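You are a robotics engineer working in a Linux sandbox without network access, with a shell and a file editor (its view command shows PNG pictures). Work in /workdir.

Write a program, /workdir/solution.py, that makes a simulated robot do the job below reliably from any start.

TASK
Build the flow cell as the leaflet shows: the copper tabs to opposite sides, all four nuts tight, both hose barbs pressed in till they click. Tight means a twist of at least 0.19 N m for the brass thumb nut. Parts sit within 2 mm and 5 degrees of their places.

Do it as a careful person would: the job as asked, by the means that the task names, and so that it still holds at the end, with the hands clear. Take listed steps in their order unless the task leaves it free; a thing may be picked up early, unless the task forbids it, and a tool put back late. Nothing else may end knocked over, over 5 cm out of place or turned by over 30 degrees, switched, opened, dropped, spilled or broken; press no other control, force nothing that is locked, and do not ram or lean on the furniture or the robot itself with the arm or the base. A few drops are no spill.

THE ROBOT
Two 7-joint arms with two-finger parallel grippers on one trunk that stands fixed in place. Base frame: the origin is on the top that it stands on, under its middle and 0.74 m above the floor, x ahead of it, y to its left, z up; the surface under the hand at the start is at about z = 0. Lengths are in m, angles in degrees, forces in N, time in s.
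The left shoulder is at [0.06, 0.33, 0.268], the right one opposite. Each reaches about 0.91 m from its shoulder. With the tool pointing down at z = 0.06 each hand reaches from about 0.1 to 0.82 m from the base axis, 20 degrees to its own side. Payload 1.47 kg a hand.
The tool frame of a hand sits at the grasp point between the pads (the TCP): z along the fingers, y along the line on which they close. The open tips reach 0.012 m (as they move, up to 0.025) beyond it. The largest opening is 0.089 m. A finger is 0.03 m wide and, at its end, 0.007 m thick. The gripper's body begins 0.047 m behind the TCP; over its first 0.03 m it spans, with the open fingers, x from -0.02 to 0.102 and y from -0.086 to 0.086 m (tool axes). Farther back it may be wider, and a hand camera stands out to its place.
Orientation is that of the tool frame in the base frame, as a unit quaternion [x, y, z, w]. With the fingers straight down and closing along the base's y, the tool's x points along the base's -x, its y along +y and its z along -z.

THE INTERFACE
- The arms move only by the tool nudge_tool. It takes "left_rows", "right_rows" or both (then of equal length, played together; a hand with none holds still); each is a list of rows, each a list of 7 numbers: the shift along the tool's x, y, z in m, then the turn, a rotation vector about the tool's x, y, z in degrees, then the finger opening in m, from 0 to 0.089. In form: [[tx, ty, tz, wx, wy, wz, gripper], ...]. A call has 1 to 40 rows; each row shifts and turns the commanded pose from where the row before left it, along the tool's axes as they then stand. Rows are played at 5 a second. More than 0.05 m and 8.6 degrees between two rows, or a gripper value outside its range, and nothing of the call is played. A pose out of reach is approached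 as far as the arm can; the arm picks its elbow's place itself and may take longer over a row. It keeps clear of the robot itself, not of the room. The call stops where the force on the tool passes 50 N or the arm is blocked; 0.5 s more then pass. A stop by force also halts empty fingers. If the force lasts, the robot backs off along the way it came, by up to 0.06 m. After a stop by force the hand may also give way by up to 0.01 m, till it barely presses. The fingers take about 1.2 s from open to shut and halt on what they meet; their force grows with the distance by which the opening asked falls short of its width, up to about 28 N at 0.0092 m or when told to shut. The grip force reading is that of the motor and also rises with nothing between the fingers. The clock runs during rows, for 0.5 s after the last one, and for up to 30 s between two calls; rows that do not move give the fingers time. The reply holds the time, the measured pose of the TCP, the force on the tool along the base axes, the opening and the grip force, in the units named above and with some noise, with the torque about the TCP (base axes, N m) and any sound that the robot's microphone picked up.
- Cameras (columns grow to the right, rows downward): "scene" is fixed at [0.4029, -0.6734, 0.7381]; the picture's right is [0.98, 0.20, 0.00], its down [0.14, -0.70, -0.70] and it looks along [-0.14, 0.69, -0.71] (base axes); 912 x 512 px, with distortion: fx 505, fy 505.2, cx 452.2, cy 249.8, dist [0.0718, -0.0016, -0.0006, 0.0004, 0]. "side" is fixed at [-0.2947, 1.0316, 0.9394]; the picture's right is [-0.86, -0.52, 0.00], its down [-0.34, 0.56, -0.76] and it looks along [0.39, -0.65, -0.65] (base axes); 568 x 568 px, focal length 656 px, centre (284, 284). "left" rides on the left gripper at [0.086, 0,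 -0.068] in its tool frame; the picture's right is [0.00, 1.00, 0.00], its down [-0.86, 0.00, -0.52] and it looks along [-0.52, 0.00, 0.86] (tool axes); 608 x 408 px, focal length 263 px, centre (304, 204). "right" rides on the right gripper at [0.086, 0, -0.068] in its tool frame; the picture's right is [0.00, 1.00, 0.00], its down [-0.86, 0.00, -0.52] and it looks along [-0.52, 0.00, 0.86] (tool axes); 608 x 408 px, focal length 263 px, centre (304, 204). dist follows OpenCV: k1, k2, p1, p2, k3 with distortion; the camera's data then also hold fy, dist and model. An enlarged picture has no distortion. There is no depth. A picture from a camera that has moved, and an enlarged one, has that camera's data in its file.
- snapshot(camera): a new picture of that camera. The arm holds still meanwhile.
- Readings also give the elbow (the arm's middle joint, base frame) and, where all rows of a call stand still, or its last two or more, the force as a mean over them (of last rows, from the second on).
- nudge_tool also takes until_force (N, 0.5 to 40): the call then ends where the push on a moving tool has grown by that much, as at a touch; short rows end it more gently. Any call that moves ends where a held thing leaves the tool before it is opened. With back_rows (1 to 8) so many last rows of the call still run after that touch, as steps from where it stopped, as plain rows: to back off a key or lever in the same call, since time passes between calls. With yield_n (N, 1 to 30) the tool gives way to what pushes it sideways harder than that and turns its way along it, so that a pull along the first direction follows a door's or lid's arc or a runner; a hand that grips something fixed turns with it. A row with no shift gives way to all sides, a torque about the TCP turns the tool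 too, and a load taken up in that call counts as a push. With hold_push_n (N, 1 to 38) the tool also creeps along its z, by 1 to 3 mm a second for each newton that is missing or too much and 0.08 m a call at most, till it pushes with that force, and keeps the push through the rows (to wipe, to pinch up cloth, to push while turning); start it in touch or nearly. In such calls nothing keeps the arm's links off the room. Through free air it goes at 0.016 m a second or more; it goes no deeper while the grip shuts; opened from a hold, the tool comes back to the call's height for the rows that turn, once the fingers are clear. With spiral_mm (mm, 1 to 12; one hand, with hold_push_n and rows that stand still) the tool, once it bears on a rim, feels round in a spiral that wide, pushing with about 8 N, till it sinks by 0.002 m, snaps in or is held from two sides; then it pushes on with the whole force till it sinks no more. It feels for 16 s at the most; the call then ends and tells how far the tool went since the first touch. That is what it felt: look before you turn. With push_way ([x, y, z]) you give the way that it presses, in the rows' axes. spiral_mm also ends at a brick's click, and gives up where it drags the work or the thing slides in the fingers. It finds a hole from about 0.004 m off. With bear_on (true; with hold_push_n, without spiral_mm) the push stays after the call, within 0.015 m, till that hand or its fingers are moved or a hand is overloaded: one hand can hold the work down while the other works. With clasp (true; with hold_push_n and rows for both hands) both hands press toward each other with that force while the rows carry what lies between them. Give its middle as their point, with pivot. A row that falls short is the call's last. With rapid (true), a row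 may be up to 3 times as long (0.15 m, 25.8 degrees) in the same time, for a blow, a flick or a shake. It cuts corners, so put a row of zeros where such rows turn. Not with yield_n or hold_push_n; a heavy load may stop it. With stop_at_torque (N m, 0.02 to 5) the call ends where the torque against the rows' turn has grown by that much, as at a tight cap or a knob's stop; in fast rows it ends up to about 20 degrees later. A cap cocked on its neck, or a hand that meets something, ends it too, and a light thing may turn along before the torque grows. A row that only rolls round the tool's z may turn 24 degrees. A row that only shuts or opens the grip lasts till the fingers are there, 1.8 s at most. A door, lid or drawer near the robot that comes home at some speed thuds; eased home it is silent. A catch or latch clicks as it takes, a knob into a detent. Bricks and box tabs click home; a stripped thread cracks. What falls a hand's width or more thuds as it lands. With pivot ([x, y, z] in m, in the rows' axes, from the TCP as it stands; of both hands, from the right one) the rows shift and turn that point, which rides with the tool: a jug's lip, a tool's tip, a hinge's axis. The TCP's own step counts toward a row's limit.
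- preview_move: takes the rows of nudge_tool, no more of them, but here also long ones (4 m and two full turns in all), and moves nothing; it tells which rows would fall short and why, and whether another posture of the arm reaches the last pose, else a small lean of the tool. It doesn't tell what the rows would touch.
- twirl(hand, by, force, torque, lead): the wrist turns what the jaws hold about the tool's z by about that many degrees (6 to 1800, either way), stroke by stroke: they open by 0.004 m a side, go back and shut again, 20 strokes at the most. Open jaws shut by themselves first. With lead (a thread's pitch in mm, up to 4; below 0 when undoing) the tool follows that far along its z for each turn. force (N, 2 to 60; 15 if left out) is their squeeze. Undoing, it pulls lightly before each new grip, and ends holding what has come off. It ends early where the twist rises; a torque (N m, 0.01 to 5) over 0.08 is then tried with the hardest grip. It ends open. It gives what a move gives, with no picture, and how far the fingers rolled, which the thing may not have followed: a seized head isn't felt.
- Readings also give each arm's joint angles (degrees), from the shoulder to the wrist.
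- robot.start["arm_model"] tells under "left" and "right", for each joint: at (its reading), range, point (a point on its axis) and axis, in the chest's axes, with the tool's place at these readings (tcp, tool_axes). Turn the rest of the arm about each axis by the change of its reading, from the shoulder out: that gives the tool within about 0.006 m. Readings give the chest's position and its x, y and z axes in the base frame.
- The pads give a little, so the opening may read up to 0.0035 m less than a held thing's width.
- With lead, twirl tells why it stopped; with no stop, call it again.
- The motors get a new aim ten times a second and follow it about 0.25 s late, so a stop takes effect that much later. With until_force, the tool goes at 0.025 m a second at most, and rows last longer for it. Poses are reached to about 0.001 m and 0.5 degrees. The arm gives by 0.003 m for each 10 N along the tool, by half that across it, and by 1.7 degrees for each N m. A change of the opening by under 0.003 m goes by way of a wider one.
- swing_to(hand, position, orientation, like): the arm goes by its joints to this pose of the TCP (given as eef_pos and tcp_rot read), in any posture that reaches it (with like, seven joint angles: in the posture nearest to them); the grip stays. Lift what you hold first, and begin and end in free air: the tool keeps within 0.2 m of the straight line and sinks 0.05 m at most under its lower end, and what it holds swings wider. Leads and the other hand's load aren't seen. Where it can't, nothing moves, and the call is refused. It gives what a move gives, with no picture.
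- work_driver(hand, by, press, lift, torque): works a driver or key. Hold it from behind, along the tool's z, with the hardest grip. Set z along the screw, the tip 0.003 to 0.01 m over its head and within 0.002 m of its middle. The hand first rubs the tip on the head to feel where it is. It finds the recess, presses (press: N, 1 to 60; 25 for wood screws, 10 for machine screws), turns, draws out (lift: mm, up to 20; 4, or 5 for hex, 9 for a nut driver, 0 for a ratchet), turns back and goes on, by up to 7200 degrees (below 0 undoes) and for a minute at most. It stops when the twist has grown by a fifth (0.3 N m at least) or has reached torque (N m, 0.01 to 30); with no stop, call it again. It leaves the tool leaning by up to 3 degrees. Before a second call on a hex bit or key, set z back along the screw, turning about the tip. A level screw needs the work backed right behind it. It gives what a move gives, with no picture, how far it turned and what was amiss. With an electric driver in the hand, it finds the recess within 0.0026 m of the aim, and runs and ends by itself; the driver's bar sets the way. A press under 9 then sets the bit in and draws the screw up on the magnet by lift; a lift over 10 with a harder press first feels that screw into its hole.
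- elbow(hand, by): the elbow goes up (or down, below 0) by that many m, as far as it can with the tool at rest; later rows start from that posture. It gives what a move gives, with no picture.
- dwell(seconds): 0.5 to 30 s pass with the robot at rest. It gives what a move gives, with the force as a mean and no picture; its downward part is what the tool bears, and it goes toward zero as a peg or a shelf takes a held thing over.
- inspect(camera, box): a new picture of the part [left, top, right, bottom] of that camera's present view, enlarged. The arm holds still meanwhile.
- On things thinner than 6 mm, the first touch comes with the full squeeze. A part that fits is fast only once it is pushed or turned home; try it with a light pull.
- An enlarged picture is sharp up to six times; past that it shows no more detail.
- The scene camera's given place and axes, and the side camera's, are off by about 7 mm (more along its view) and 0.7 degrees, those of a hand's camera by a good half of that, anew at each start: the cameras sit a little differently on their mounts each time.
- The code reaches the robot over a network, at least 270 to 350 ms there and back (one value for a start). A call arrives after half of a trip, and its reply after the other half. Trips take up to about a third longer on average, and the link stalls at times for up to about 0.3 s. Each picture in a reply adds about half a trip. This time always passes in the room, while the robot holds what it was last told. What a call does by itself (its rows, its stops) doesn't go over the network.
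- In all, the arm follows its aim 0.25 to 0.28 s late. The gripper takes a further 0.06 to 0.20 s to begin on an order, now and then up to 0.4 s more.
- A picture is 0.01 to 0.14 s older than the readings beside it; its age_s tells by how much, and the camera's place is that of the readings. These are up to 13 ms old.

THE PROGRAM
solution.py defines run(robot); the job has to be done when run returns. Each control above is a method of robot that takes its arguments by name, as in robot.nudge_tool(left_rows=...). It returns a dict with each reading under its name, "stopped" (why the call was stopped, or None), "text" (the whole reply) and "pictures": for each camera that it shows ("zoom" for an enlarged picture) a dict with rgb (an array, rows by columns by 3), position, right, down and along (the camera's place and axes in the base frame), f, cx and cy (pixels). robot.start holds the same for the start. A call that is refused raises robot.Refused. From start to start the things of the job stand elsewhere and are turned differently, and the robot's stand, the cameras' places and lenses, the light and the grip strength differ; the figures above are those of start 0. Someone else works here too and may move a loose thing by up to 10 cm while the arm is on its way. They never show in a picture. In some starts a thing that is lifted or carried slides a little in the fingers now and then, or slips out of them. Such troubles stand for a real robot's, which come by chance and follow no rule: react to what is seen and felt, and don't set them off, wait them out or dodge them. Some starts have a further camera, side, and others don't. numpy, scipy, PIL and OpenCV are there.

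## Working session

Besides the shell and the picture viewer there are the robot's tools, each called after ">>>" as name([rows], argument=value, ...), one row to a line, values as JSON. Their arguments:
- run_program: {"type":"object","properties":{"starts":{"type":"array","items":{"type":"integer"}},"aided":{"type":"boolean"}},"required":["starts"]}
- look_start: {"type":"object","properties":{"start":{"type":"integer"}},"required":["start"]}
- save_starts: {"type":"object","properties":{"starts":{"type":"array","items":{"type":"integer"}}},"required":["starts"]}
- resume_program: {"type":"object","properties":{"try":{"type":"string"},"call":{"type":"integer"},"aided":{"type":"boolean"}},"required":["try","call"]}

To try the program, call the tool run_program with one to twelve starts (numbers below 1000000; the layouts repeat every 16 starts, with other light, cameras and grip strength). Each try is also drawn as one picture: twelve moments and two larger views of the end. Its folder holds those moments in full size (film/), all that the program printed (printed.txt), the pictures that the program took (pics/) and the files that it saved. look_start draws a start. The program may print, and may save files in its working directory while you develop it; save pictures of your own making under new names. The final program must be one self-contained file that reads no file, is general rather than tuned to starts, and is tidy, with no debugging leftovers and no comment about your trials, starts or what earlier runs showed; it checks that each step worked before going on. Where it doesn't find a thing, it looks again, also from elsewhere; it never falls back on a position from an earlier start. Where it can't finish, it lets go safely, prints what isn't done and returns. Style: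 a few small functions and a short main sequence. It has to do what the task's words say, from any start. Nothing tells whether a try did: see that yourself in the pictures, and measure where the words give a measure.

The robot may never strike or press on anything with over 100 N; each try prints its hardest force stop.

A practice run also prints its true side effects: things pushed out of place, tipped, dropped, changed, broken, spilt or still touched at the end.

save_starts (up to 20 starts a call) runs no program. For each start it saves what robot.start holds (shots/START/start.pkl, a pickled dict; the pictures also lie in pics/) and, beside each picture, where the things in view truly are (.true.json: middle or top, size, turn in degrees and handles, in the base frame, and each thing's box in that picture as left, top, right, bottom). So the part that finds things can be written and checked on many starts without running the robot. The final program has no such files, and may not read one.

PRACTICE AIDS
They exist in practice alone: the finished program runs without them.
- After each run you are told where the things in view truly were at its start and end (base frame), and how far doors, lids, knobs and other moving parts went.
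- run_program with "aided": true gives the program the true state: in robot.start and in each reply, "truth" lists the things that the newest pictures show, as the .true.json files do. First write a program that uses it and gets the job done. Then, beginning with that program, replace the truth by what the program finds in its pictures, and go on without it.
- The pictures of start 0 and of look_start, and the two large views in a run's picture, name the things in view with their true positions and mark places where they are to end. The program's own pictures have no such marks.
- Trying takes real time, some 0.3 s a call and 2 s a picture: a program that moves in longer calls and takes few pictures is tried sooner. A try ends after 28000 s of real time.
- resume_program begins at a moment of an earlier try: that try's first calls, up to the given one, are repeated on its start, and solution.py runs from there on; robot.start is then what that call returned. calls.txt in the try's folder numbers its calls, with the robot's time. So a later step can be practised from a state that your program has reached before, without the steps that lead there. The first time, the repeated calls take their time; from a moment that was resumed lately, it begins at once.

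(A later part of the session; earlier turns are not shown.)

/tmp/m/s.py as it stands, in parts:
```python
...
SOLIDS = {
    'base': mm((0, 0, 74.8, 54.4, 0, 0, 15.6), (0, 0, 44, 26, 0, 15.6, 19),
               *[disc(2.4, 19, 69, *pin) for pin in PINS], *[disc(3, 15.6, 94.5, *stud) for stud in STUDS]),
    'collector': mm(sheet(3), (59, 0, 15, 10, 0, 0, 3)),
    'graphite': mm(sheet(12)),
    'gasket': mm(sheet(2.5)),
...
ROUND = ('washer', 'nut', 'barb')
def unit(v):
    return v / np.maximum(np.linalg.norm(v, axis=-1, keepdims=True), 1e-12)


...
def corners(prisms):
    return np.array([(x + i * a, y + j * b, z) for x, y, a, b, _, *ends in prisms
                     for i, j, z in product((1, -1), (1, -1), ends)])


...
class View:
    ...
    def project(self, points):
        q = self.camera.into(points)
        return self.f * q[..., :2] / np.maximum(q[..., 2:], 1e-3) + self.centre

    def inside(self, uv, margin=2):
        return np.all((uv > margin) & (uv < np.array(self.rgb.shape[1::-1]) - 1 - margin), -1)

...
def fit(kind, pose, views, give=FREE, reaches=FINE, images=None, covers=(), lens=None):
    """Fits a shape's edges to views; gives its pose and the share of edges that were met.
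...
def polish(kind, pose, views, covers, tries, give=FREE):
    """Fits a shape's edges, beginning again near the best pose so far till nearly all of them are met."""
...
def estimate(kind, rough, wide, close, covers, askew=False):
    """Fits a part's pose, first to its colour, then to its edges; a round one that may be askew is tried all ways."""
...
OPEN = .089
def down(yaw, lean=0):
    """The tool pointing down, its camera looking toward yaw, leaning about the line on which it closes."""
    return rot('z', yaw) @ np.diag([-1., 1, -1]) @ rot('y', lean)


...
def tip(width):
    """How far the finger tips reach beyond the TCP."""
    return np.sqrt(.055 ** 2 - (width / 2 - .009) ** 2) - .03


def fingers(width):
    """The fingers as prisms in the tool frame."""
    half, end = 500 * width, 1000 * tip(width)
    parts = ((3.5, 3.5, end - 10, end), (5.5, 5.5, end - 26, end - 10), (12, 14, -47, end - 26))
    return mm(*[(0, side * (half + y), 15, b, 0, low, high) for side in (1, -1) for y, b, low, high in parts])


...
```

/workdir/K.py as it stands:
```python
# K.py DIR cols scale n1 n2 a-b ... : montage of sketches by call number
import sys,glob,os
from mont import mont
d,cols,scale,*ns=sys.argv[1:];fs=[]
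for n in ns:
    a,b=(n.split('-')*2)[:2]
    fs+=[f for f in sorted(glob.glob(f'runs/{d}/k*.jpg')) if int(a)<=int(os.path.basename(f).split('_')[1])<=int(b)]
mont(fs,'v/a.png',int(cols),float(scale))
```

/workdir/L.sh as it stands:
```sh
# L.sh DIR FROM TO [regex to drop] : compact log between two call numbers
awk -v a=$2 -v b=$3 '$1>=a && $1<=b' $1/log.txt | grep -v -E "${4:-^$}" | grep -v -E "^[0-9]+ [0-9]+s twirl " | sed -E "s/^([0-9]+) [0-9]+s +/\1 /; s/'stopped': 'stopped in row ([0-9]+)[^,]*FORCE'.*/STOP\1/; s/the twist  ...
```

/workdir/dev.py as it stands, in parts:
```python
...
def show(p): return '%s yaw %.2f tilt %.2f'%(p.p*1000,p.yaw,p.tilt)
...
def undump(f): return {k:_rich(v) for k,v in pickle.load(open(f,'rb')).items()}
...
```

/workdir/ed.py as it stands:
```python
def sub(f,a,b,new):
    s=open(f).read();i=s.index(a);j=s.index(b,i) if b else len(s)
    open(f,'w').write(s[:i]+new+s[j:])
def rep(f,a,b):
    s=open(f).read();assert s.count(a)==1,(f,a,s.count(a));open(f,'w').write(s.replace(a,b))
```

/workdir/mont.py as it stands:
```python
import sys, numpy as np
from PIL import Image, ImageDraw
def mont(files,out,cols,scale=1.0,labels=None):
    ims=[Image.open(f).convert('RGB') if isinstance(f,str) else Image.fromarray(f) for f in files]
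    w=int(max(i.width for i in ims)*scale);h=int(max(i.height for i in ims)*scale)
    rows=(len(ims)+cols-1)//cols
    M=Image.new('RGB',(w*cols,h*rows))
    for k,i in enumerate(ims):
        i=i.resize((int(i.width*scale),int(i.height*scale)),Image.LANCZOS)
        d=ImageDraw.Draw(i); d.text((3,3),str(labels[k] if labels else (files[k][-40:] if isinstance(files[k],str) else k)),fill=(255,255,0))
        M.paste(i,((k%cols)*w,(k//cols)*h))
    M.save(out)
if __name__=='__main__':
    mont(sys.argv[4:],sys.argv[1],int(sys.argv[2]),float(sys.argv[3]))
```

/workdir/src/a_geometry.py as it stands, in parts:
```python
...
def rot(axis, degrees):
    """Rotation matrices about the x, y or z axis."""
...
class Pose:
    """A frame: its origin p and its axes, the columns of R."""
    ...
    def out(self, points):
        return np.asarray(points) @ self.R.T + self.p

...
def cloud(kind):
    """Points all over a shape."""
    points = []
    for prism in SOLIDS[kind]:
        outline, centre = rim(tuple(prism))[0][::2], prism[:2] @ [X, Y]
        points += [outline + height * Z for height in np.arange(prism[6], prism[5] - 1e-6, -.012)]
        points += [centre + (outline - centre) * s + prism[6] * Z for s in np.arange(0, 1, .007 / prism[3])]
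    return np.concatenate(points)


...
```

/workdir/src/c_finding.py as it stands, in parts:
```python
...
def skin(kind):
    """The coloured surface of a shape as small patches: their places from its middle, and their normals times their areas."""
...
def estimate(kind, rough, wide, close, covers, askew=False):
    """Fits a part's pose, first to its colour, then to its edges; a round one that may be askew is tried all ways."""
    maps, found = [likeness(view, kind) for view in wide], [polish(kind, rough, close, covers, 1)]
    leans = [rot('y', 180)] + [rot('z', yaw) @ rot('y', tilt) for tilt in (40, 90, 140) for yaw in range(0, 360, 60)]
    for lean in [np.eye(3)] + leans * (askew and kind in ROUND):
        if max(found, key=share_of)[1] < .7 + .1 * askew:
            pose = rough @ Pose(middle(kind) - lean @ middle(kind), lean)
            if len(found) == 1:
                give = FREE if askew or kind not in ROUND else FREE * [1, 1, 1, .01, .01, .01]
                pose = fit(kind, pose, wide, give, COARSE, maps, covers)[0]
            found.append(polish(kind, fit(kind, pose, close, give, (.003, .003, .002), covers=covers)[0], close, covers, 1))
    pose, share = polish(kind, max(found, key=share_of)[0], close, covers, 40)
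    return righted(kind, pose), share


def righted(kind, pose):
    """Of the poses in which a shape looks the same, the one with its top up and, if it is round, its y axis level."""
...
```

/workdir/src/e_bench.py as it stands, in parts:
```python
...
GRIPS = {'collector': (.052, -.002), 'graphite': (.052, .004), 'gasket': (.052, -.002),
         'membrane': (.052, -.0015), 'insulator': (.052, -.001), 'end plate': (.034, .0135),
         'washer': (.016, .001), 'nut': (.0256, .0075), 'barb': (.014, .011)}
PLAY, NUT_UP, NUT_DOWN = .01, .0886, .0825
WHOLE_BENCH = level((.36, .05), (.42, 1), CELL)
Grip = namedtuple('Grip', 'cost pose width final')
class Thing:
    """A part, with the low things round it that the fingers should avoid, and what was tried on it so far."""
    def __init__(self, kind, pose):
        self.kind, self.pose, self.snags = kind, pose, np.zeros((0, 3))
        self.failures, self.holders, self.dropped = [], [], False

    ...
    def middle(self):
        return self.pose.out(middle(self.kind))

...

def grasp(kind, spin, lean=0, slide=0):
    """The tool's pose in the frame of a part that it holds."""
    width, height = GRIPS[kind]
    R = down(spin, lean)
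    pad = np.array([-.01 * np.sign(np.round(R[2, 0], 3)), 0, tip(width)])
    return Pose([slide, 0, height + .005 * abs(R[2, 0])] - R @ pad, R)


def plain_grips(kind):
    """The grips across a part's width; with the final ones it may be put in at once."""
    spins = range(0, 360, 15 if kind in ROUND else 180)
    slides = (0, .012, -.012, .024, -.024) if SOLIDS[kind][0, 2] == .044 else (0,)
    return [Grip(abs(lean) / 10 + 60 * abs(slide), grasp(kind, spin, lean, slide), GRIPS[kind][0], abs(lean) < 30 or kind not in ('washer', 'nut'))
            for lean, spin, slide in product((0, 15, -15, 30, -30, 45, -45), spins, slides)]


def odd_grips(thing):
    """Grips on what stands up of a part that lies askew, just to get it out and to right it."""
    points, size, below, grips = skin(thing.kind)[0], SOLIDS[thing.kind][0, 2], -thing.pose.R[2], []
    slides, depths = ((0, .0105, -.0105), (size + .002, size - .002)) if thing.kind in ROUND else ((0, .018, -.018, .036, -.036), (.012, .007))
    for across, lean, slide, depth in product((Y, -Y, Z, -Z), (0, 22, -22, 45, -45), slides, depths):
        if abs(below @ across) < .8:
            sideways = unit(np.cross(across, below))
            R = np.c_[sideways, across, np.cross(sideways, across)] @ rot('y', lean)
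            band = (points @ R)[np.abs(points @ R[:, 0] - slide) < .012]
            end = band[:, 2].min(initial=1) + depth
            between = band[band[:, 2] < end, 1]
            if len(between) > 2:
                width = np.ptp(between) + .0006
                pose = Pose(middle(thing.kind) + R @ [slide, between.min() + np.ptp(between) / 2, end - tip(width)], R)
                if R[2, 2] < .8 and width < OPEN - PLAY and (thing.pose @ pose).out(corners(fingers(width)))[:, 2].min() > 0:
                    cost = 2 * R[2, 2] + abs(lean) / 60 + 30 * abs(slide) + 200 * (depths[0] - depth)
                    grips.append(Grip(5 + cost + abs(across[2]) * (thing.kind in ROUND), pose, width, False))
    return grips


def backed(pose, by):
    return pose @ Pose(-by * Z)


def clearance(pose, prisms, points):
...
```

View /workdir/v/a.png

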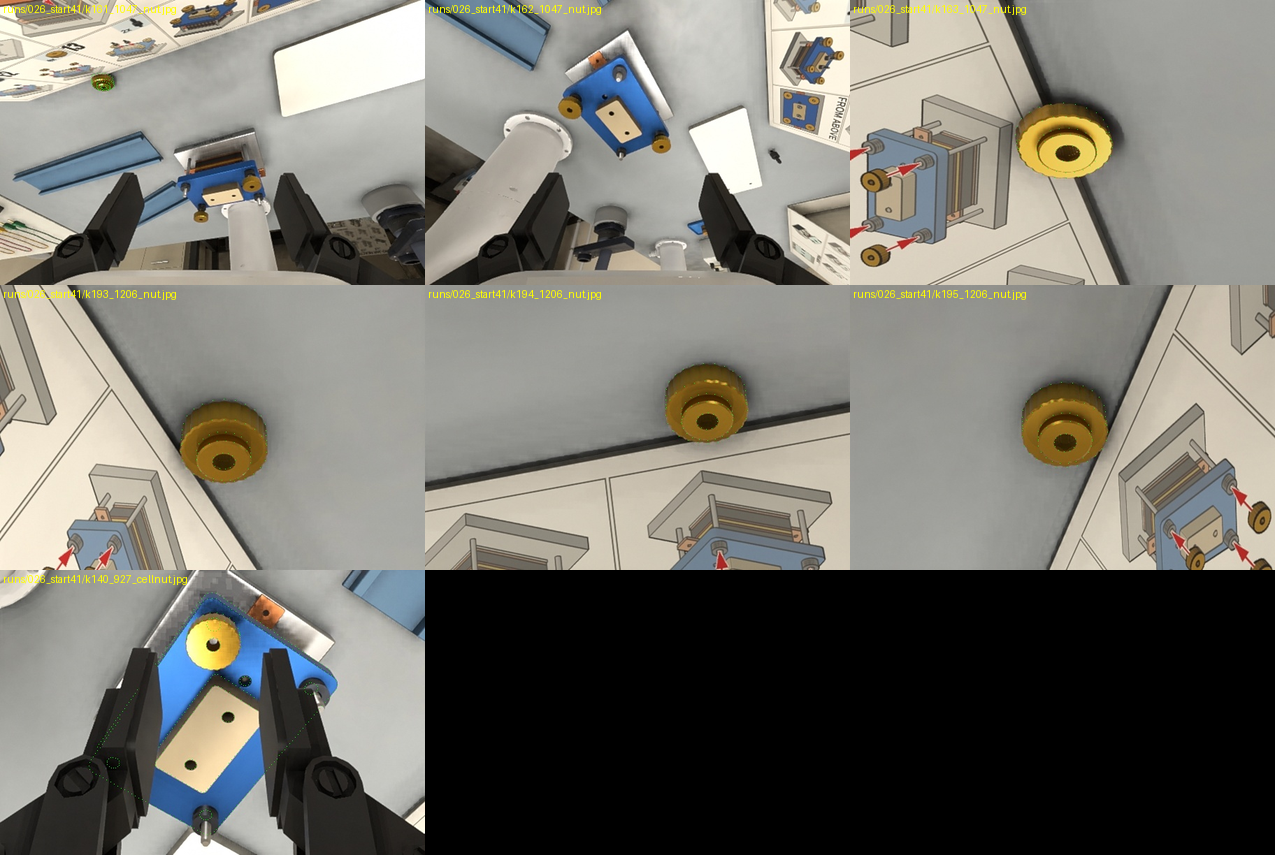

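```bash
cd /workdir && W=170 sh L.sh runs/026_start35 1104 1115 'preview|sighted'; W=170 sh L.sh runs/026_start35 1138 1143 'preview|sighted'; W=170 sh L.sh runs/026_start36 1142 1152 'preview|sighted'; W=170 sh L.sh runs/026_start36 888 896 'preview|sighted'; W=170 sh L.sh runs/026_start36 1024 1030 'preview|sighted';  W=170 sh L.sh runs/026_start35 1025 1031 'sighted'; python3 K.py 026_start36 3 0.7 888-894 1024-1028
```

```text
1104 measured [[(350.8 -242.2 -0.2 y-148.9 t0.0) 0.973 nut]]
1104 excess inf
1104 plan left 0.000 (0.0 0.0 32.4 y-165.0 t0.0) 0.026 True (350.8 -242.2 32.2 y46.1 t0.0)
1106 l nudge 6 (349.5 -240.9 106.8 y46.2 t0.3) F [-0.2 0.9 -0.6] w35.1/0 J [36 47 41 79 -32 65 126] 
1107 hover (350.4 -242.6 0.0 y-148.9 t0.2) 1.000
1108 l nudge 3 (349.4 -241.2 55.7 y46.1 t0.1) F [-0.9 0.3 -0.5] w35.1/0 
1109 l nudge 6 {uf4} (351.2 -243.3 37.5 y46.1 t0.1) F [-0.5 0.3 -0.2] w35.1/0 J [38 53 37 80 -34 58 127] 
1110 l nudge 7 {uf4} (350.8 -243.3 35.3 y46.1 t0.5) F [-0.1 0.1 0.5] w35.1/1 J [38 53 36 80 -34 57 128] {STOP7
1110 early 3.138
1111 l nudge 2 (350.9 -243.1 36.3 y46.1 t0.4) F [ 0.6 0.3 -0.1] w35.1/0 
1112 l nudge 2 (350.6 -243.7 38.1 y46.1 t0.5) F [-1. 0.4 3.1] w14.5/1 
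1113 l nudge 2 (351.0 -242.8 36.2 y46.1 t0.5) F [-0.4 -0.6 0.8] w35.6/0 
1113 TROUBLE putting in the nut the fingers missed it
1114 l nudge 4 (350.3 -244.6 65.9 y46.1 t0.5) F [-0.1 0.3 0.7] w35.6/0 
1115 l nudge 2 (349.6 -244.3 95.2 y46.1 t0.5) F [-0.6 0.2 -0.4] w35.6/0 
1138 l nudge 6 {uf4} (351.0 -243.4 38.5 y-135.3 t0.2) F [0.1 0.2 0.5] w35.2/0 J [60 46 4 81 -4 53 -70] 
1139 l nudge 7 {uf4} (351.8 -244.3 35.7 y-135.3 t0.3) F [-0.9 -0.6 -0.2] w34.7/0 J [60 47 4 81 -3 52 -70] {STOP7
1139 early 3.168
1140 l nudge 2 (351.9 -244.4 35.6 y-135.3 t0.4) F [-0.5 -1.2 0.5] w34.9/0 
1141 l nudge 2 (352.2 -245.2 38.5 y-135.3 t0.7) F [-0.4 -0.4 2.6] w14.9/2 
1142 l nudge 2 (351.7 -243.9 36.3 y-135.3 t0.7) F [ 0.6 -0.2 0.1] w36.0/0 
1142 TROUBLE putting in the nut the fingers missed it
1143 l nudge 5 (351.3 -244.9 65.3 y-135.3 t0.7) F [ 0. -0.7 0. ] w36.0/0 J [60 44 4 81 -4 55 -70] 
1142 measured [[(402.6 -10.3 -0.1 y100.7 t0.0) 0.928 nut]]
1142 excess inf
1142 plan right 0.000 (0.0 0.0 32.4 y-15.0 t0.0) 0.026 True (402.6 -10.3 32.3 y85.7 t0.0)
1144 r nudge 18 (402.5 -10.1 108.1 y85.9 t0.3) F [-0.1 -0.5 0. ] w35.8/0 J [23 10 20 126 -5 44 -39] 
1145 hover (402.6 -10.2 -0.9 y100.7 t0.1) 0.778
1146 r nudge 3 (401.0 -9.9 57.6 y86.0 t0.2) F [-0.5 -0.2 -0.5] w35.8/0 
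1147 r nudge 6 {uf4} (403.1 -10.2 36.6 y85.9 t0.3) F [-0.5 -0.1 -0.2] w35.8/0 J [22 20 20 128 -12 34 -34] 
1148 r nudge 6 {uf4} (401.5 -10.2 31.7 y85.5 t0.2) F [-0.3 -0.4 0.1] w35.8/0 J [23 20 20 129 -13 33 -33] 
1148 early -0.590
1149 r nudge 2 (401.8 -10.0 32.0 y85.5 t0.2) F [ 0.4 -0.8 -0.6] w14.2/0 
1150 r nudge 2 (401.8 -10.0 32.0 y85.5 t0.2) F [-0.1 -0.2 0.7] w35.6/0 
1150 TROUBLE putting in the nut the fingers missed it
1151 r nudge 4 (401.6 -10.5 60.9 y85.5 t0.2) F [-0.6 -0.9 0. ] w35.6/0 
1152 r nudge 2 (402.4 -10.4 90.9 y85.5 t0.2) F [-0.6 -0.6 0. ] w35.6/0 
1152 ==== nut (402.6 -10.3 -0.1 y100.7 t0.0)
888 measured [[(298.0 38.7 75.1 y76.9 t11.0) 0.472 barb] [(301.0 44.1 75.1 y-174.3 t0.0) 0.972 washer]]
888 excess inf
888 plan right 0.000 (0.0 0.0 26.0 y-120.0 t0.0) 0.016 True (301.0 44.1 101.1 y65.7 t0.0)
890 l nudge 21 (194.9 620.4 346.8 y64.9 t0.1) F [ 0.8 -0.3 0.2] w88.1/0 J [-32 -34 -24 125 -13 87 14] 
892 r nudge 25 (298.5 44.8 175.8 y65.9 t0.4) F [-0.6 0. -0.2] w26.0/0 J [25 -1 33 127 1 54 -9] 
893 hover (300.6 44.5 75.0 y-174.3 t0.2) 1.000
894 r nudge 3 (299.4 45.7 124.8 y65.8 t0.1) F [0.3 0. 0.7] w26.0/0 
895 r nudge 6 {uf4} (299.6 44.3 105.8 y65.8 t0.1) F [1.2 0.1 0.5] w26.0/0 J [25 7 32 132 -5 42 -4] {STOP6
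895 early 4.682
895 TROUBLE putting in the washer the fingers meet something beside it
896 r nudge 5 (299.2 44.7 136.7 y65.7 t0.0) F [-0.3 -0.2 0. ] w26.0/0 J [25 3 33 130 -2 47 -7] 
1024 measured [[(301.7 49.3 62.9 y-97.7 t13.7) 0.349 barb] [(300.9 43.9 75.0 y-60.7 t0.0) 0.990 washer]]
1024 excess inf
1024 plan left 0.000 (0.0 0.0 26.0 y150.0 t0.0) 0.016 True (300.9 43.9 101.0 y89.3 t0.0)
1026 l nudge 35 (299.9 44.3 176.0 y89.4 t0.0) F [-0.5 1.2 0.9] w26.0/0 J [-13 -30 59 140 29 60 116] 
1027 hover (300.8 44.3 75.0 y-60.7 t0.2) 1.000
1028 l nudge 3 (300.3 42.7 124.7 y89.4 t0.0) F [ 1. 0.7 -0.6] w26.0/0 
1029 l nudge 6 {uf4} (300.9 44.8 107.4 y89.4 t0.0) F [-0.4 0.1 0.2] w26.0/0 J [-21 -20 71 146 28 45 118] {STOP6
1029 early 6.379
1029 TROUBLE putting in the washer the fingers meet something beside it
1030 l nudge 5 (300.3 45.3 136.8 y89.4 t0.0) F [ 0.5 0.3 -0.4] w26.0/0 J [-16 -25 65 144 29 52 116] 
1025 measured [[(219.2 -452.8 -0.3 y117.3 t0.0) 0.964 nut]]
1025 excess inf
1025 plan right 0.000 (0.0 0.0 32.4 y180.0 t0.0) 0.026 True (219.2 -452.8 32.0 y-62.7 t0.0)
1027 r nudge 11 (217.6 -451.3 107.3 y-62.8 t0.2) F [0.1 0.7 1. ] w35.8/0 J [-65 -60 35 176 34 63 0] 
1028 hover (219.5 -451.8 -0.4 y117.3 t0.0) 0.945
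1029 r nudge 3 (219.2 -452.7 55.3 y-62.8 t0.2) F [-0.3 -0.2 0.4] w35.8/0 
1030 r nudge 6 {uf4} (219.0 -453.0 54.0 y-62.8 t0.2) F [-0.4 0.3 0.5] w35.8/0 J [-52 -40 24 181 25 39 10] {'right hand out of reach, approached as far as the arm can': "r
1030 TROUBLE putting in the nut the right hand fell short
1031 r nudge 4 (218.6 -453.0 83.9 y-62.8 t0.1) F [ 0.6 -0.3 0.5] w35.8/0 
```

View /workdir/v/a.png

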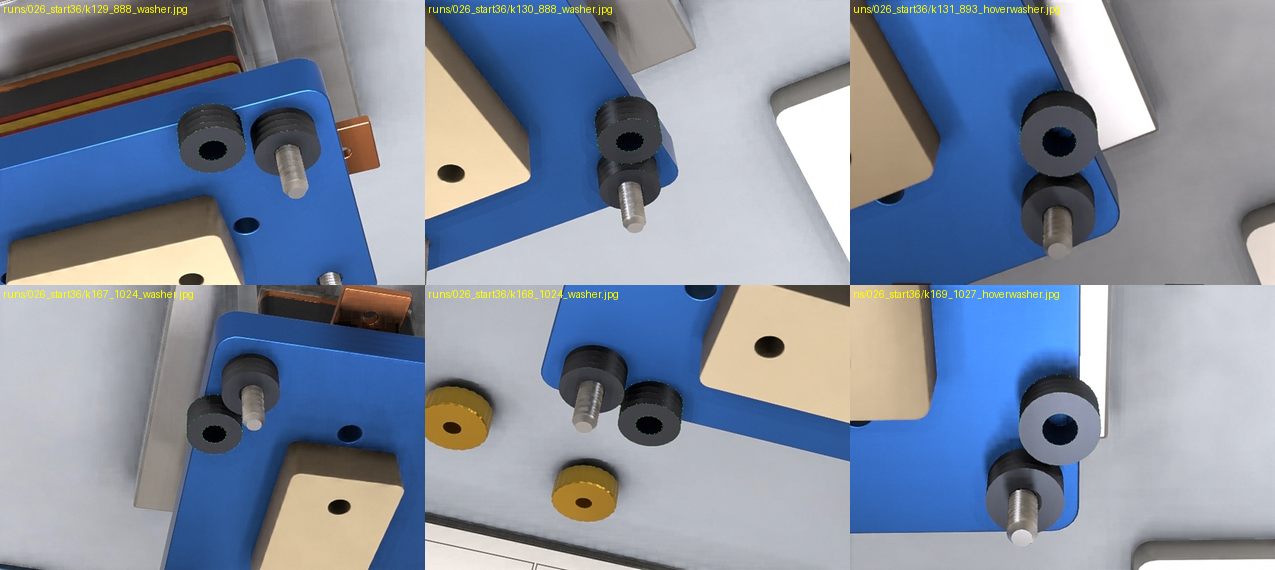

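```bash
cd /workdir && cp -r src src_v4 && cat ed.py mock.py t16.py smoke.sh | head -120 && python3 - <<'E'
from ed import *
rep('src/a_geometry.py',"for height in np.arange(prism[6], prism[5] - 1e-6, -.012)]","for height in np.linspace(*prism[5:], 2 + int(np.ptp(prism[5:]) / .015))]")
E
cat > t17.py <<'E'
from dev import *
import sys
fs=sorted(glob.glob('runs/026_*/d*_nut.pkl'))[int(sys.argv[1])::2]
for f in fs:
    d=undump(f)
    if len(d['wide'])!=2: continue
    views=[n if n.inside(n.project(d['rough'].out(cloud('nut')))).mean()>.7 else w for n,w in zip(d['close'],d['wide'])]
    p,s=estimate('nut',d['rough'],d['wide'],views,d['covers'])
    q,t=polish('nut',p@Pose(.017*Z,rot('x',180)),views,d['covers'],4)
    raw=lambda p:fit('nut',p,views,covers=d['covers'])[1]
    print(f[9:22],f[-13:-8],'z%.0f up%.2f %.2f raw %.2f | z%.0f up%.2f %.2f raw %.2f'%(p.p[2]*1e3,p.R[2,2],s,raw(p),q.p[2]*1e3,q.R[2,2],t,raw(q)),flush=True)
E
(OMP_NUM_THREADS=1 timeout 550 python3 t17.py 0 > /tmp/a0 2>&1 &  OMP_NUM_THREADS=1 timeout 550 python3 t17.py 1 > /tmp/a1 2>&1; wait); sort /tmp/a0 /tmp/a1 | awk '{print}' | cut -c1-100
```

```text
def sub(f,a,b,new):
    s=open(f).read();i=s.index(a);j=s.index(b,i) if b else len(s)
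    open(f,'w').write(s[:i]+new+s[j:])
def rep(f,a,b):
    s=open(f).read();assert s.count(a)==1,(f,a,s.count(a));open(f,'w').write(s.replace(a,b))
# kinematic stand-in for smoke tests: no physics; pictures are a flat map of the bench
import pickle,numpy as np,sys,cv2,os
from scipy.spatial.transform import Rotation as Rot
class Mock:
    class Refused(Exception): pass
    def __init__(s,n):
        s.start=pickle.load(open(f'/workdir/shots/{n}/start.pkl','rb'));s.r={k:v for k,v in s.start.items() if k not in('pictures','arm_model')};s.r['stopped']=None
        f=f'/tmp/flat{n}.npy'
        if not os.path.exists(f):
            import dev as D
            vs=D.tinted(n);G=D.level((.35,0),(.5,1.2),.001)+.012*D.Z;a=b=0
            for v in vs: w=v.trust(G)[...,None]**4;a=a+w*D.sample(v.rgb,v.project(G));b=b+w
            np.save(f,(a/(b+1e-9)).astype('u1'))
        s.flat=np.load(f);s.m={}
        for h in('left','right'):
            p,R=s.pose(h);c=s.start['pictures'][h];s.m[h]=(R.T@(c['position']-p),R.T@np.c_[c['right'],c['down'],c['along']])
    def pose(s,h): return np.array(s.r[h+'_eef_pos']),Rot.from_quat(s.r[h+'_tcp_rot']).as_matrix()
    def nudge_tool(s,left_rows=None,right_rows=None,**kw):
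        for h,rows in(('left',left_rows),('right',right_rows)):
            if not rows: continue
            assert len(rows)<=40
            p=np.array(s.r[h+'_eef_pos']);R=Rot.from_quat(s.r[h+'_tcp_rot'])
            for r in rows:
                assert np.linalg.norm(r[:3])<=.05 and np.linalg.norm(r[3:6])<=8.6 and 0<=r[6]<=.089,r
                p=p+R.apply(r[:3]);R=R*Rot.from_rotvec(r[3:6],degrees=True)
            s.r[h+'_eef_pos']=list(p);s.r[h+'_tcp_rot']=list(R.as_quat())
            w=s.r[h+'_gripper_width'];still=not any(np.any(x[:6]) for x in rows)
            if still and r[6]<w-.015: s.r[h+'_gripper_width']=w-.01;s.hold=r[6]
            elif r[6]!=getattr(s,'hold',None): s.r[h+'_gripper_width']=r[6];s.hold=None
        return dict(s.r)
    def preview_move(s,**kw): return dict(text='every row is in reach')
    def swing_to(s,hand,position,orientation,like):
        s.r[hand+'_eef_pos']=position;s.r[hand+'_tcp_rot']=orientation;s.r[hand+'_joint angles']=like;return dict(s.r)
    def pic(s,h,box=(0,0,608,408)):
        p,R=s.pose(h);p,R=p+R@s.m[h][0],R@s.m[h][1];k=608/(box[2]-box[0]);f,cx,cy=263.4*k,(304-box[0])*k,(204-box[1])*k
        u,v=np.meshgrid(np.arange(608)+.5,np.arange(408)+.5);d=np.dstack([(u-cx)/f,(v-cy)/f,u*0+1])@R.T;q=p+d*((.012-p[2])/np.minimum(d[...,2:],-1e-3))
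        rgb=cv2.remap(s.flat,np.float32((q[...,1]+1.2)*1e3),np.float32((q[...,0]+.15)*1e3),1)
        return dict(rgb=rgb,position=p,right=R[:,0],down=R[:,1],along=R[:,2],f=f,cx=cx,cy=cy)
    def snapshot(s,camera): return dict(pictures={camera:s.pic(camera)})
    def inspect(s,camera,box): return dict(pictures={'zoom':s.pic(camera,box)})
    def twirl(s,**kw): return dict(s.r,text='',stopped='the twist',**{'fingers rolled':2400 if kw['torque']<.1 else 20})
    def dwell(s,**kw): return dict(s.r)
from dev import *
from truth import truth
from mock import Mock
import sys,time
BASE={0:(.31,.08),1:(.31,.28),2:(.31,.28),3:(.31,-.12),4:(.26,.08),5:(.31,.18),10:(.31,.18),6:(.26,-.02),7:(.31,-.02),11:(.31,-.02),8:(.31,.48),15:(.31,.48),9:(.26,.33),12:(.31,-.02),13:(.31,-.02),14:(.31,.38)}
for s in map(int,sys.argv[1:]):
    b=Bench(Mock(s));b.able=b.hands;b.busy=b.hands[0];b.base=Thing('base',Pose([*BASE[s%16],0],rot('z',90)))
    vs=tinted(s) if s<16 else survey_of(f'runs/025_start{s}')
    b.wanted=['collector','graphite','gasket']*2+['membrane','insulator','end plate']+['washer','nut']*4+['barb']*2
    list_parts(b,vs)
    T=[(K[t['name'][:5]],np.array(t['centre'])) for t in truth(s%16) if t['name'][:5] in K and t.get('centre')]
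    out=[]
    for th in b.loose:
        d=min([np.linalg.norm(c[:2]-th.pose.p[:2]) for k,c in T if k==th.kind],default=0)
        tgt=b.base.pose@Pose([0,0,.04] if th.kind not in ROUND else [.052,.033,.08])
        hand,grip=b.plan(th,tgt)
        n=0
        for h in b.hands:
            pl=[]
            with suppress(Refusal):
                for i in range(4): pl.append(b.viewpoint(h,th.middle,42,.27,pl))
            n=max(n,len(pl))
        if not hand or grip.cost>3.1 or n<4 or not grip.final: out.append((th.kind,(th.pose.p*1e3).round(),'PHANTOM' if d>.025 else '',hand and hand.name,grip and round(grip.cost,1),n))
    print(s,len(b.loose),len(b.tall),out,flush=True)
mkdir -p /tmp/m && cd /tmp/m && rm -f log.txt *.jpg *.pkl && python3 /workdir/smoke.py ${1:-0}
start32/d0764 d0764 z-0 up1.00 0.95 raw 0.93 | z17 up-1.00 0.48 raw 0.44
start32/d0798 d0798 z-0 up1.00 0.88 raw 0.87 | z17 up-1.00 0.48 raw 0.49
start32/d0828 d0828 z-0 up1.00 0.88 raw 0.91 | z17 up-1.00 0.48 raw 0.48
start32/d0857 d0857 z-0 up1.00 0.89 raw 0.86 | z17 up-1.00 0.49 raw 0.46
start34/d0699 d0699 z0 up1.00 0.92 raw 0.97 | z17 up-1.00 0.53 raw 0.48
start34/d0730 d0730 z0 up1.00 0.97 raw 0.96 | z17 up-1.00 0.52 raw 0.50
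start34/d0760 d0760 z-0 up1.00 0.87 raw 0.88 | z17 up-1.00 0.51 raw 0.48
start34/d0793 d0793 z0 up1.00 0.92 raw 0.86 | z17 up-1.00 0.50 raw 0.50
start34/d0829 d0829 z0 up1.00 0.96 raw 0.96 | z18 up-1.00 0.50 raw 0.48
start34/d0853 d0853 z24 up0.91 0.53 raw 0.47 | z37 up-0.93 0.56 raw 0.49
start34/d0868 d0868 z1 up1.00 0.88 raw 0.89 | z18 up-1.00 0.50 raw 0.49
start35/d0996 d0996 z-0 up1.00 1.00 raw 1.00 | z17 up-1.00 0.52 raw 0.53
start35/d1025 d1025 z-0 up1.00 0.96 raw 0.94 | z17 up-1.00 0.49 raw 0.47
start35/d1040 d1040 z-0 up1.00 0.95 raw 0.97 | z17 up-1.00 0.51 raw 0.51
start35/d1055 d1055 z0 up1.00 0.95 raw 0.96 | z17 up-1.00 0.53 raw 0.53
start35/d1071 d1071 z0 up1.00 0.93 raw 0.95 | z17 up-1.00 0.49 raw 0.49
start35/d1104 d1104 z-0 up1.00 0.97 raw 0.97 | z17 up-1.00 0.50 raw 0.50
start35/d1133 d1133 z0 up1.00 0.98 raw 0.94 | z17 up-1.00 0.52 raw 0.49
start35/d1160 d1160 z0 up1.00 0.88 raw 0.89 | z17 up-1.00 0.48 raw 0.47
start35/d1178 d1178 z0 up1.00 0.88 raw 0.93 | z17 up-1.00 0.51 raw 0.49
start35/d1210 d1210 z0 up1.00 0.95 raw 0.90 | z17 up-1.00 0.47 raw 0.45
start35/d1247 d1247 z9 up0.69 0.40 raw 0.41 | z19 up-0.69 0.43 raw 0.44
start35/d1270 d1270 z143 up-0.83 0.10 raw 0.09 | z130 up0.88 0.11 raw 0.07
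start35/d1333 d1333 z0 up1.00 0.58 raw 0.59 | z13 up-1.00 0.83 raw 0.88
start35/d1366 d1366 z71 up1.00 0.77 raw 0.70 | z88 up-1.00 0.84 raw 0.84
start35/d1403 d1403 z28 up0.94 0.15 raw 0.12 | z45 up-0.94 0.15 raw 0.15
start35/d1448 d1448 z27 up0.93 0.15 raw 0.10 | z44 up-0.94 0.15 raw 0.17
start35/d1494 d1494 z1 up1.00 0.55 raw 0.46 | z18 up-1.00 0.59 raw 0.58
start35/d1528 d1528 z0 up1.00 0.89 raw 0.88 | z17 up-1.00 0.51 raw 0.50
start36/d1107 d1107 z-0 up1.00 0.82 raw 0.90 | z17 up-1.00 0.44 raw 0.44
start36/d1142 d1142 z-0 up1.00 0.93 raw 0.91 | z17 up-1.00 0.48 raw 0.48
start36/d1162 d1162 z0 up1.00 0.85 raw 0.82 | z17 up-1.00 0.49 raw 0.45
start36/d1195 d1195 z-0 up1.00 0.80 raw 0.83 | z18 up-1.00 0.43 raw 0.44
start36/d1226 d1226 z-0 up1.00 0.92 raw 0.98 | z17 up-1.00 0.48 raw 0.51
start36/d1256 d1256 z-5 up1.00 0.28 raw 0.67 | z13 up-1.00 0.83 raw 0.82
start36/d1271 d1271 z-4 up1.00 0.34 raw 0.82 | z13 up-1.00 0.84 raw 0.84
start36/d1308 d1308 z37 up0.87 0.50 raw 0.42 | z52 up-0.88 0.42 raw 0.35
start36/d1326 d1326 z-4 up1.00 0.33 raw 0.76 | z13 up-1.00 0.89 raw 0.85
start36/d1369 d1369 z65 up0.99 0.46 raw 0.40 | z86 up-1.00 0.33 raw 0.35
start36/d1415 d1415 z75 up0.95 0.39 raw 0.35 | z92 up-0.92 0.42 raw 0.42
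start36/d1454 d1454 z-0 up1.00 0.95 raw 0.99 | z17 up-1.00 0.51 raw 0.51
start36/d1487 d1487 z-0 up1.00 0.94 raw 0.95 | z16 up-1.00 0.46 raw 0.42
start38/d1005 d1005 z-0 up1.00 0.89 raw 0.99 | z17 up-1.00 0.50 raw 0.49
start38/d1035 d1035 z0 up1.00 0.89 raw 0.87 | z17 up-1.00 0.47 raw 0.47
start38/d1061 d1061 z-2 up1.00 0.60 raw 0.56 | z17 up-1.00 0.62 raw 0.58
start38/d1096 d1096 z-1 up1.00 0.93 raw 0.95 | z16 up-1.00 0.47 raw 0.46
start38/d1152 d1152 z0 up1.00 0.94 raw 0.99 | z17 up-1.00 0.53 raw 0.52
start38/d1208 d1208 z-0 up1.00 0.85 raw 0.83 | z17 up-1.00 0.48 raw 0.49
start38/d1264 d1264 z0 up1.00 0.94 raw 0.95 | z17 up-1.00 0.51 raw 0.51
start38/d1320 d1320 z0 up1.00 0.93 raw 0.92 | z17 up-1.00 0.51 raw 0.50
start38/d1376 d1376 z0 up1.00 0.88 raw 0.92 | z17 up-1.00 0.51 raw 0.49
start38/d1434 d1434 z-0 up1.00 0.95 raw 0.94 | z16 up-1.00 0.50 raw 0.48
start38/d1491 d1491 z-0 up1.00 0.92 raw 0.91 | z17 up-1.00 0.49 raw 0.48
start38/d1547 d1547 z-0 up1.00 0.90 raw 0.97 | z17 up-1.00 0.49 raw 0.46
start38/d1603 d1603 z-0 up1.00 0.94 raw 0.98 | z17 up-1.00 0.49 raw 0.49
start38/d1659 d1659 z0 up1.00 0.96 raw 0.95 | z17 up-1.00 0.51 raw 0.48
start38/d1715 d1715 z0 up1.00 0.92 raw 0.92 | z17 up-1.00 0.49 raw 0.49
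start38/d1771 d1771 z0 up1.00 0.97 raw 0.94 | z17 up-1.00 0.51 raw 0.51
start38/d1829 d1829 z-0 up1.00 0.93 raw 0.96 | z16 up-1.00 0.51 raw 0.49
start40/d0641 d0641 z0 up1.00 0.87 raw 0.95 | z17 up-1.00 0.49 raw 0.47
start40/d0671 d0671 z-0 up1.00 0.82 raw 0.80 | z17 up-1.00 0.44 raw 0.42
start40/d0701 d0701 z0 up1.00 0.97 raw 0.97 | z17 up-1.00 0.50 raw 0.49
start40/d0730 d0730 z11 up1.00 0.92 raw 0.92 | z28 up-1.00 0.50 raw 0.45
start41/d0905 d0905 z0 up1.00 0.97 raw 0.95 | z17 up-1.00 0.49 raw 0.48
start41/d0941 d0941 z88 up1.00 0.83 raw 0.88 | z105 up-1.00 0.48 raw 0.46
start41/d0952 d0952 z11 up1.00 0.96 raw 0.91 | z28 up-1.00 0.49 raw 0.47
start41/d0977 d0977 z8 up0.64 0.88 raw 0.89 | z18 up-0.62 0.63 raw 0.58
start41/d1013 d1013 z-0 up1.00 0.91 raw 0.94 | z17 up-1.00 0.49 raw 0.46
start41/d1043 d1043 z48 up0.86 0.62 raw 0.61 | z64 up-0.86 0.61 raw 0.58
start41/d1061 d1061 z2 up0.89 0.81 raw 0.74 | z17 up-0.89 0.96 raw 0.97
start41/d1079 d1079 z1 up1.00 0.59 raw 0.48 | z18 up-1.00 0.56 raw 0.55
start41/d1087 d1087 z-4 up1.00 0.31 raw 0.72 | z13 up-1.00 0.84 raw 0.90
start41/d1107 d1107 z-4 up1.00 0.32 raw 0.76 | z13 up-1.00 0.85 raw 0.92
start41/d1126 d1126 z-4 up1.00 0.31 raw 0.74 | z13 up-1.00 0.85 raw 0.87
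start41/d1134 d1134 z-5 up1.00 0.32 raw 0.74 | z13 up-1.00 0.89 raw 0.90
start41/d1149 d1149 z-4 up1.00 0.31 raw 0.76 | z13 up-1.00 0.90 raw 0.89
start41/d1168 d1168 z-4 up1.00 0.31 raw 0.76 | z13 up-1.00 0.88 raw 0.89
start41/d1176 d1176 z-5 up1.00 0.32 raw 0.76 | z13 up-1.00 0.87 raw 0.85
start41/d1194 d1194 z1 up1.00 0.54 raw 0.53 | z18 up-1.00 0.59 raw 0.53
start41/d1202 d1202 z8 up0.99 0.51 raw 0.52 | z24 up-0.99 0.50 raw 0.48
start41/d1214 d1214 z1 up1.00 0.55 raw 0.55 | z18 up-1.00 0.59 raw 0.59
start41/d1222 d1222 z8 up0.99 0.56 raw 0.48 | z25 up-0.96 0.46 raw 0.40
start41/d1234 d1234 z-4 up1.00 0.31 raw 0.68 | z13 up-1.00 0.88 raw 0.91
start44/d0831 d0831 z-0 up1.00 0.92 raw 0.95 | z16 up-1.00 0.51 raw 0.51
start44/d0861 d0861 z-1 up1.00 0.91 raw 0.94 | z16 up-1.00 0.54 raw 0.49
start44/d0891 d0891 z0 up1.00 0.90 raw 0.92 | z17 up-1.00 0.49 raw 0.49
start44/d0927 d0927 z11 up1.00 0.87 raw 0.85 | z28 up-1.00 0.51 raw 0.51
start44/d0958 d0958 z9 up0.49 0.95 raw 0.94 | z17 up-0.49 0.52 raw 0.51
start44/d1026 d1026 z-0 up1.00 0.97 raw 0.96 | z17 up-1.00 0.52 raw 0.51
start44/d1056 d1056 z77 up0.96 0.40 raw 0.39 | z93 up-0.98 0.38 raw 0.28
start44/d1075 d1075 z-0 up1.00 0.94 raw 0.96 | z17 up-1.00 0.52 raw 0.52
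start45/d0741 d0741 z-1 up1.00 0.95 raw 0.93 | z16 up-1.00 0.56 raw 0.56
start45/d0774 d0774 z-0 up1.00 0.98 raw 0.95 | z16 up-1.00 0.51 raw 0.50
start45/d0816 d0816 z-1 up1.00 0.94 raw 0.96 | z16 up-1.00 0.50 raw 0.50
start45/d0849 d0849 z-0 up1.00 0.89 raw 0.90 | z17 up-1.00 0.51 raw 0.51
start47/d0638 d0638 z-0 up1.00 0.81 raw 0.78 | z17 up-1.00 0.43 raw 0.42
start47/d0668 d0668 z89 up1.00 0.87 raw 0.87 | z106 up-1.00 0.47 raw 0.45
start47/d0697 d0697 z-0 up1.00 0.82 raw 0.79 | z17 up-1.00 0.47 raw 0.45
start47/d0724 d0724 z-0 up1.00 0.83 raw 0.87 | z17 up-1.00 0.46 raw 0.45
start47/d0753 d0753 z-0 up1.00 0.90 raw 0.86 | z17 up-1.00 0.50 raw 0.46
start47/d0783 d0783 z-1 up1.00 0.84 raw 0.80 | z16 up-1.00 0.42 raw 0.42
start47/d0813 d0813 z10 up1.00 0.00 raw 0.00 | z24 up-1.00 0.00 raw 0.00
start47/d0875 d0875 z0 up0.98 0.45 raw 0.46 | z18 up-0.95 0.38 raw 0.36
start47/d0903 d0903 z-1 up1.00 0.91 raw 0.88 | z17 up-1.00 0.47 raw 0.44
```

```bash
cd /workdir && python3 - <<'E'
from ed import *
rep('src/c_finding.py',"""    pose, share = polish(kind, max(found, key=share_of)[0], close, covers, 40)
    return righted""","""    pose, share = polish(kind, max(found, key=share_of)[0], close, covers, 40)
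    if kind == 'nut':
        flipped = polish(kind, pose @ Pose(.017 * Z, rot('x', 180)), close, covers, 4)
        pose, share = flipped if flipped[1] > share - .05 * pose.R[2, 2] else (pose, share)
    return righted""")

f='src/e_bench.py'
rep(f,"self.failures, self.holders, self.dropped = [], [], False","self.failures, self.drags, self.holders, self.dropped = [], [], [], False")
sub(f,"def grasp(","def backed(",'''def grasp(kind, spin, lean=0, slide=0):
    """The tool's pose in the frame of a part that it holds."""
    width, height = GRIPS[kind]
    R = down(spin, lean)
    pad = np.array([-.01 * np.sign(np.round(R[2, 0], 3)), 0, tip(width)])
    return Pose(rot('z', spin) @ [slide, 0, height + .005 * abs(R[2, 0])] - R @ pad, R)


def plain_grips(kind):
    """The grips across a part's width; with the final ones it may be put in at once."""
    width, spins, grips = GRIPS[kind][0], range(0, 360, 15 if kind in ROUND else 180), []
    slides = (0, .009, -.009) if kind in ROUND else (0,) if kind == 'end plate' else np.linspace(-.048, .048, 9)
    for lean, spin, slide in product((0, 15, -15, 30, -30, 45, -45), spins, slides):
        if not (lean and slide and kind in ROUND):
            final = abs(slide) < .03 and (abs(lean) < 30 or kind not in ('washer', 'nut'))
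            grips.append(Grip(abs(lean) / 10 + abs(slide) * (200 if kind in ROUND else 60), grasp(kind, spin, lean, slide), width, final))
    for spin in (0, 180):
        if kind == 'collector':
            grips.append(Grip(2, grasp(kind, spin) + (.061, 0, tip(.02) - tip(width)), .02, False))
        for lean, pad, height in ENDWISE * (kind == 'barb'):
            grips.append(Grip(1, Pose(height * Z - down(spin, lean) @ [pad, 0, tip(width)], down(spin, lean)), width, True))
    return grips


def residue(R):
    """How many degrees a part stays tilted when it is laid down; the tool may lean further with its camera up."""
    return max(np.degrees(np.arccos(np.clip(-R[2, 2], -1, 1))) - LEANS[int(R[2, 0] < .1)], 0)


def odd_grips(thing):
    """Grips on what stands up of a part that lies askew, just to get it out and to right it."""
    points, size, below, grips = skin(thing.kind)[0], SOLIDS[thing.kind][0, 2], -thing.pose.R[2], []
    slides, depths = ((0, .0105, -.0105), (size + .002, size - .002)) if thing.kind in ROUND else ((0, .018, -.018, .036, -.036), (.012, .007))
    acrosses = rot('z', np.arange(0, 360, 30)) @ Y if thing.kind in ROUND and below[2] > .9 else (Y, -Y, Z, -Z)
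    for across, lean, slide, depth in product(acrosses, (0, 22, -22, 45, -45, 60, -60), slides, depths):
        if abs(below @ across) < .8:
            sideways = unit(np.cross(across, below))
            R = np.c_[sideways, across, np.cross(sideways, across)] @ rot('y', lean)
            band = (points @ R)[np.abs(points @ R[:, 0] - slide) < .012]
            end = band[:, 2].min(initial=1) + depth
            between = band[band[:, 2] < end, 1]
            if len(between) > 2:
                width = np.ptp(between) + .0006
                pose = Pose(middle(thing.kind) + R @ [slide, between.min() + np.ptp(between) / 2, end - tip(width)], R)
                if R[2, 2] < .8 and width < OPEN - PLAY and (thing.pose @ pose).out(corners(fingers(width)))[:, 2].min() > 0:
                    cost = residue(R) / 12 + abs(lean) / 60 + 30 * abs(slide) + 200 * (depths[0] - depth)
                    grips.append(Grip(3 + cost + abs(across[2]) * (thing.kind in ROUND), pose, width, False))
    return grips


''')
rep(f,"PLAY, NUT_UP, NUT_DOWN = .01, .0886, .0825\n","ENDWISE, LEANS = [(-25, -.008, .0155), (83, .015, .0445)], (50, 30)\nPLAY, NUT_UP, NUT_DOWN = .01, .0886, .0825\n")
E
cat > t18.py <<'E'
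from dev import *
for lean in(-25,25,83,-83): print(lean,down(0,lean)[2])
th=Thing('barb',righted('barb',Pose([.3,0,.007],rot('y',90))))
for g in plain_grips('barb')[-4:]:
    tool=th.pose@g.pose
    c=corners(fingers(.014)[:1])
    print(g.pose.R[2],'tool',show(tool),tool.R[2],'low %.1f'%(tool.out(corners(fingers(.024)))[:,2].min()*1e3),'tip corners',np.unique((g.pose.out(c[c[:,2]>.02])[:,::2]*1e3).round(1),axis=0).tolist())
E
python3 t18.py
```

```text
-25 [-0.42  0.   -0.91]
25 [ 0.42  0.   -0.91]
83 [ 0.99  0.   -0.12]
-83 [-0.99  0.   -0.12]
[-0.42  0.   -0.91] tool [334.74   0.    24.8 ] yaw 180.00 tilt 65.00 [ 0.91  0.   -0.42] low 0.7 tip corners [[-20.8, 5.8], [6.3, 18.5]]
[ 0.99  0.   -0.12] tool [332.65   0.   -19.61] yaw 0.00 tilt 7.00 [0.12 0.   0.99] low -68.1 tip corners [[0.0, 44.5], [3.7, 14.7]]
[-0.42  0.   -0.91] tool [334.74  -0.   -10.8 ] yaw -180.00 tilt 65.00 [-0.91  0.    0.42] low -44.3 tip corners [[-6.3, 18.5], [20.8, 5.8]]
[ 0.99  0.   -0.12] tool [332.65   0.    33.61] yaw -0.00 tilt 7.00 [-0.12  0.   -0.99] low 7.0 tip corners [[-3.7, 14.7], [0.0, 44.5]]
```

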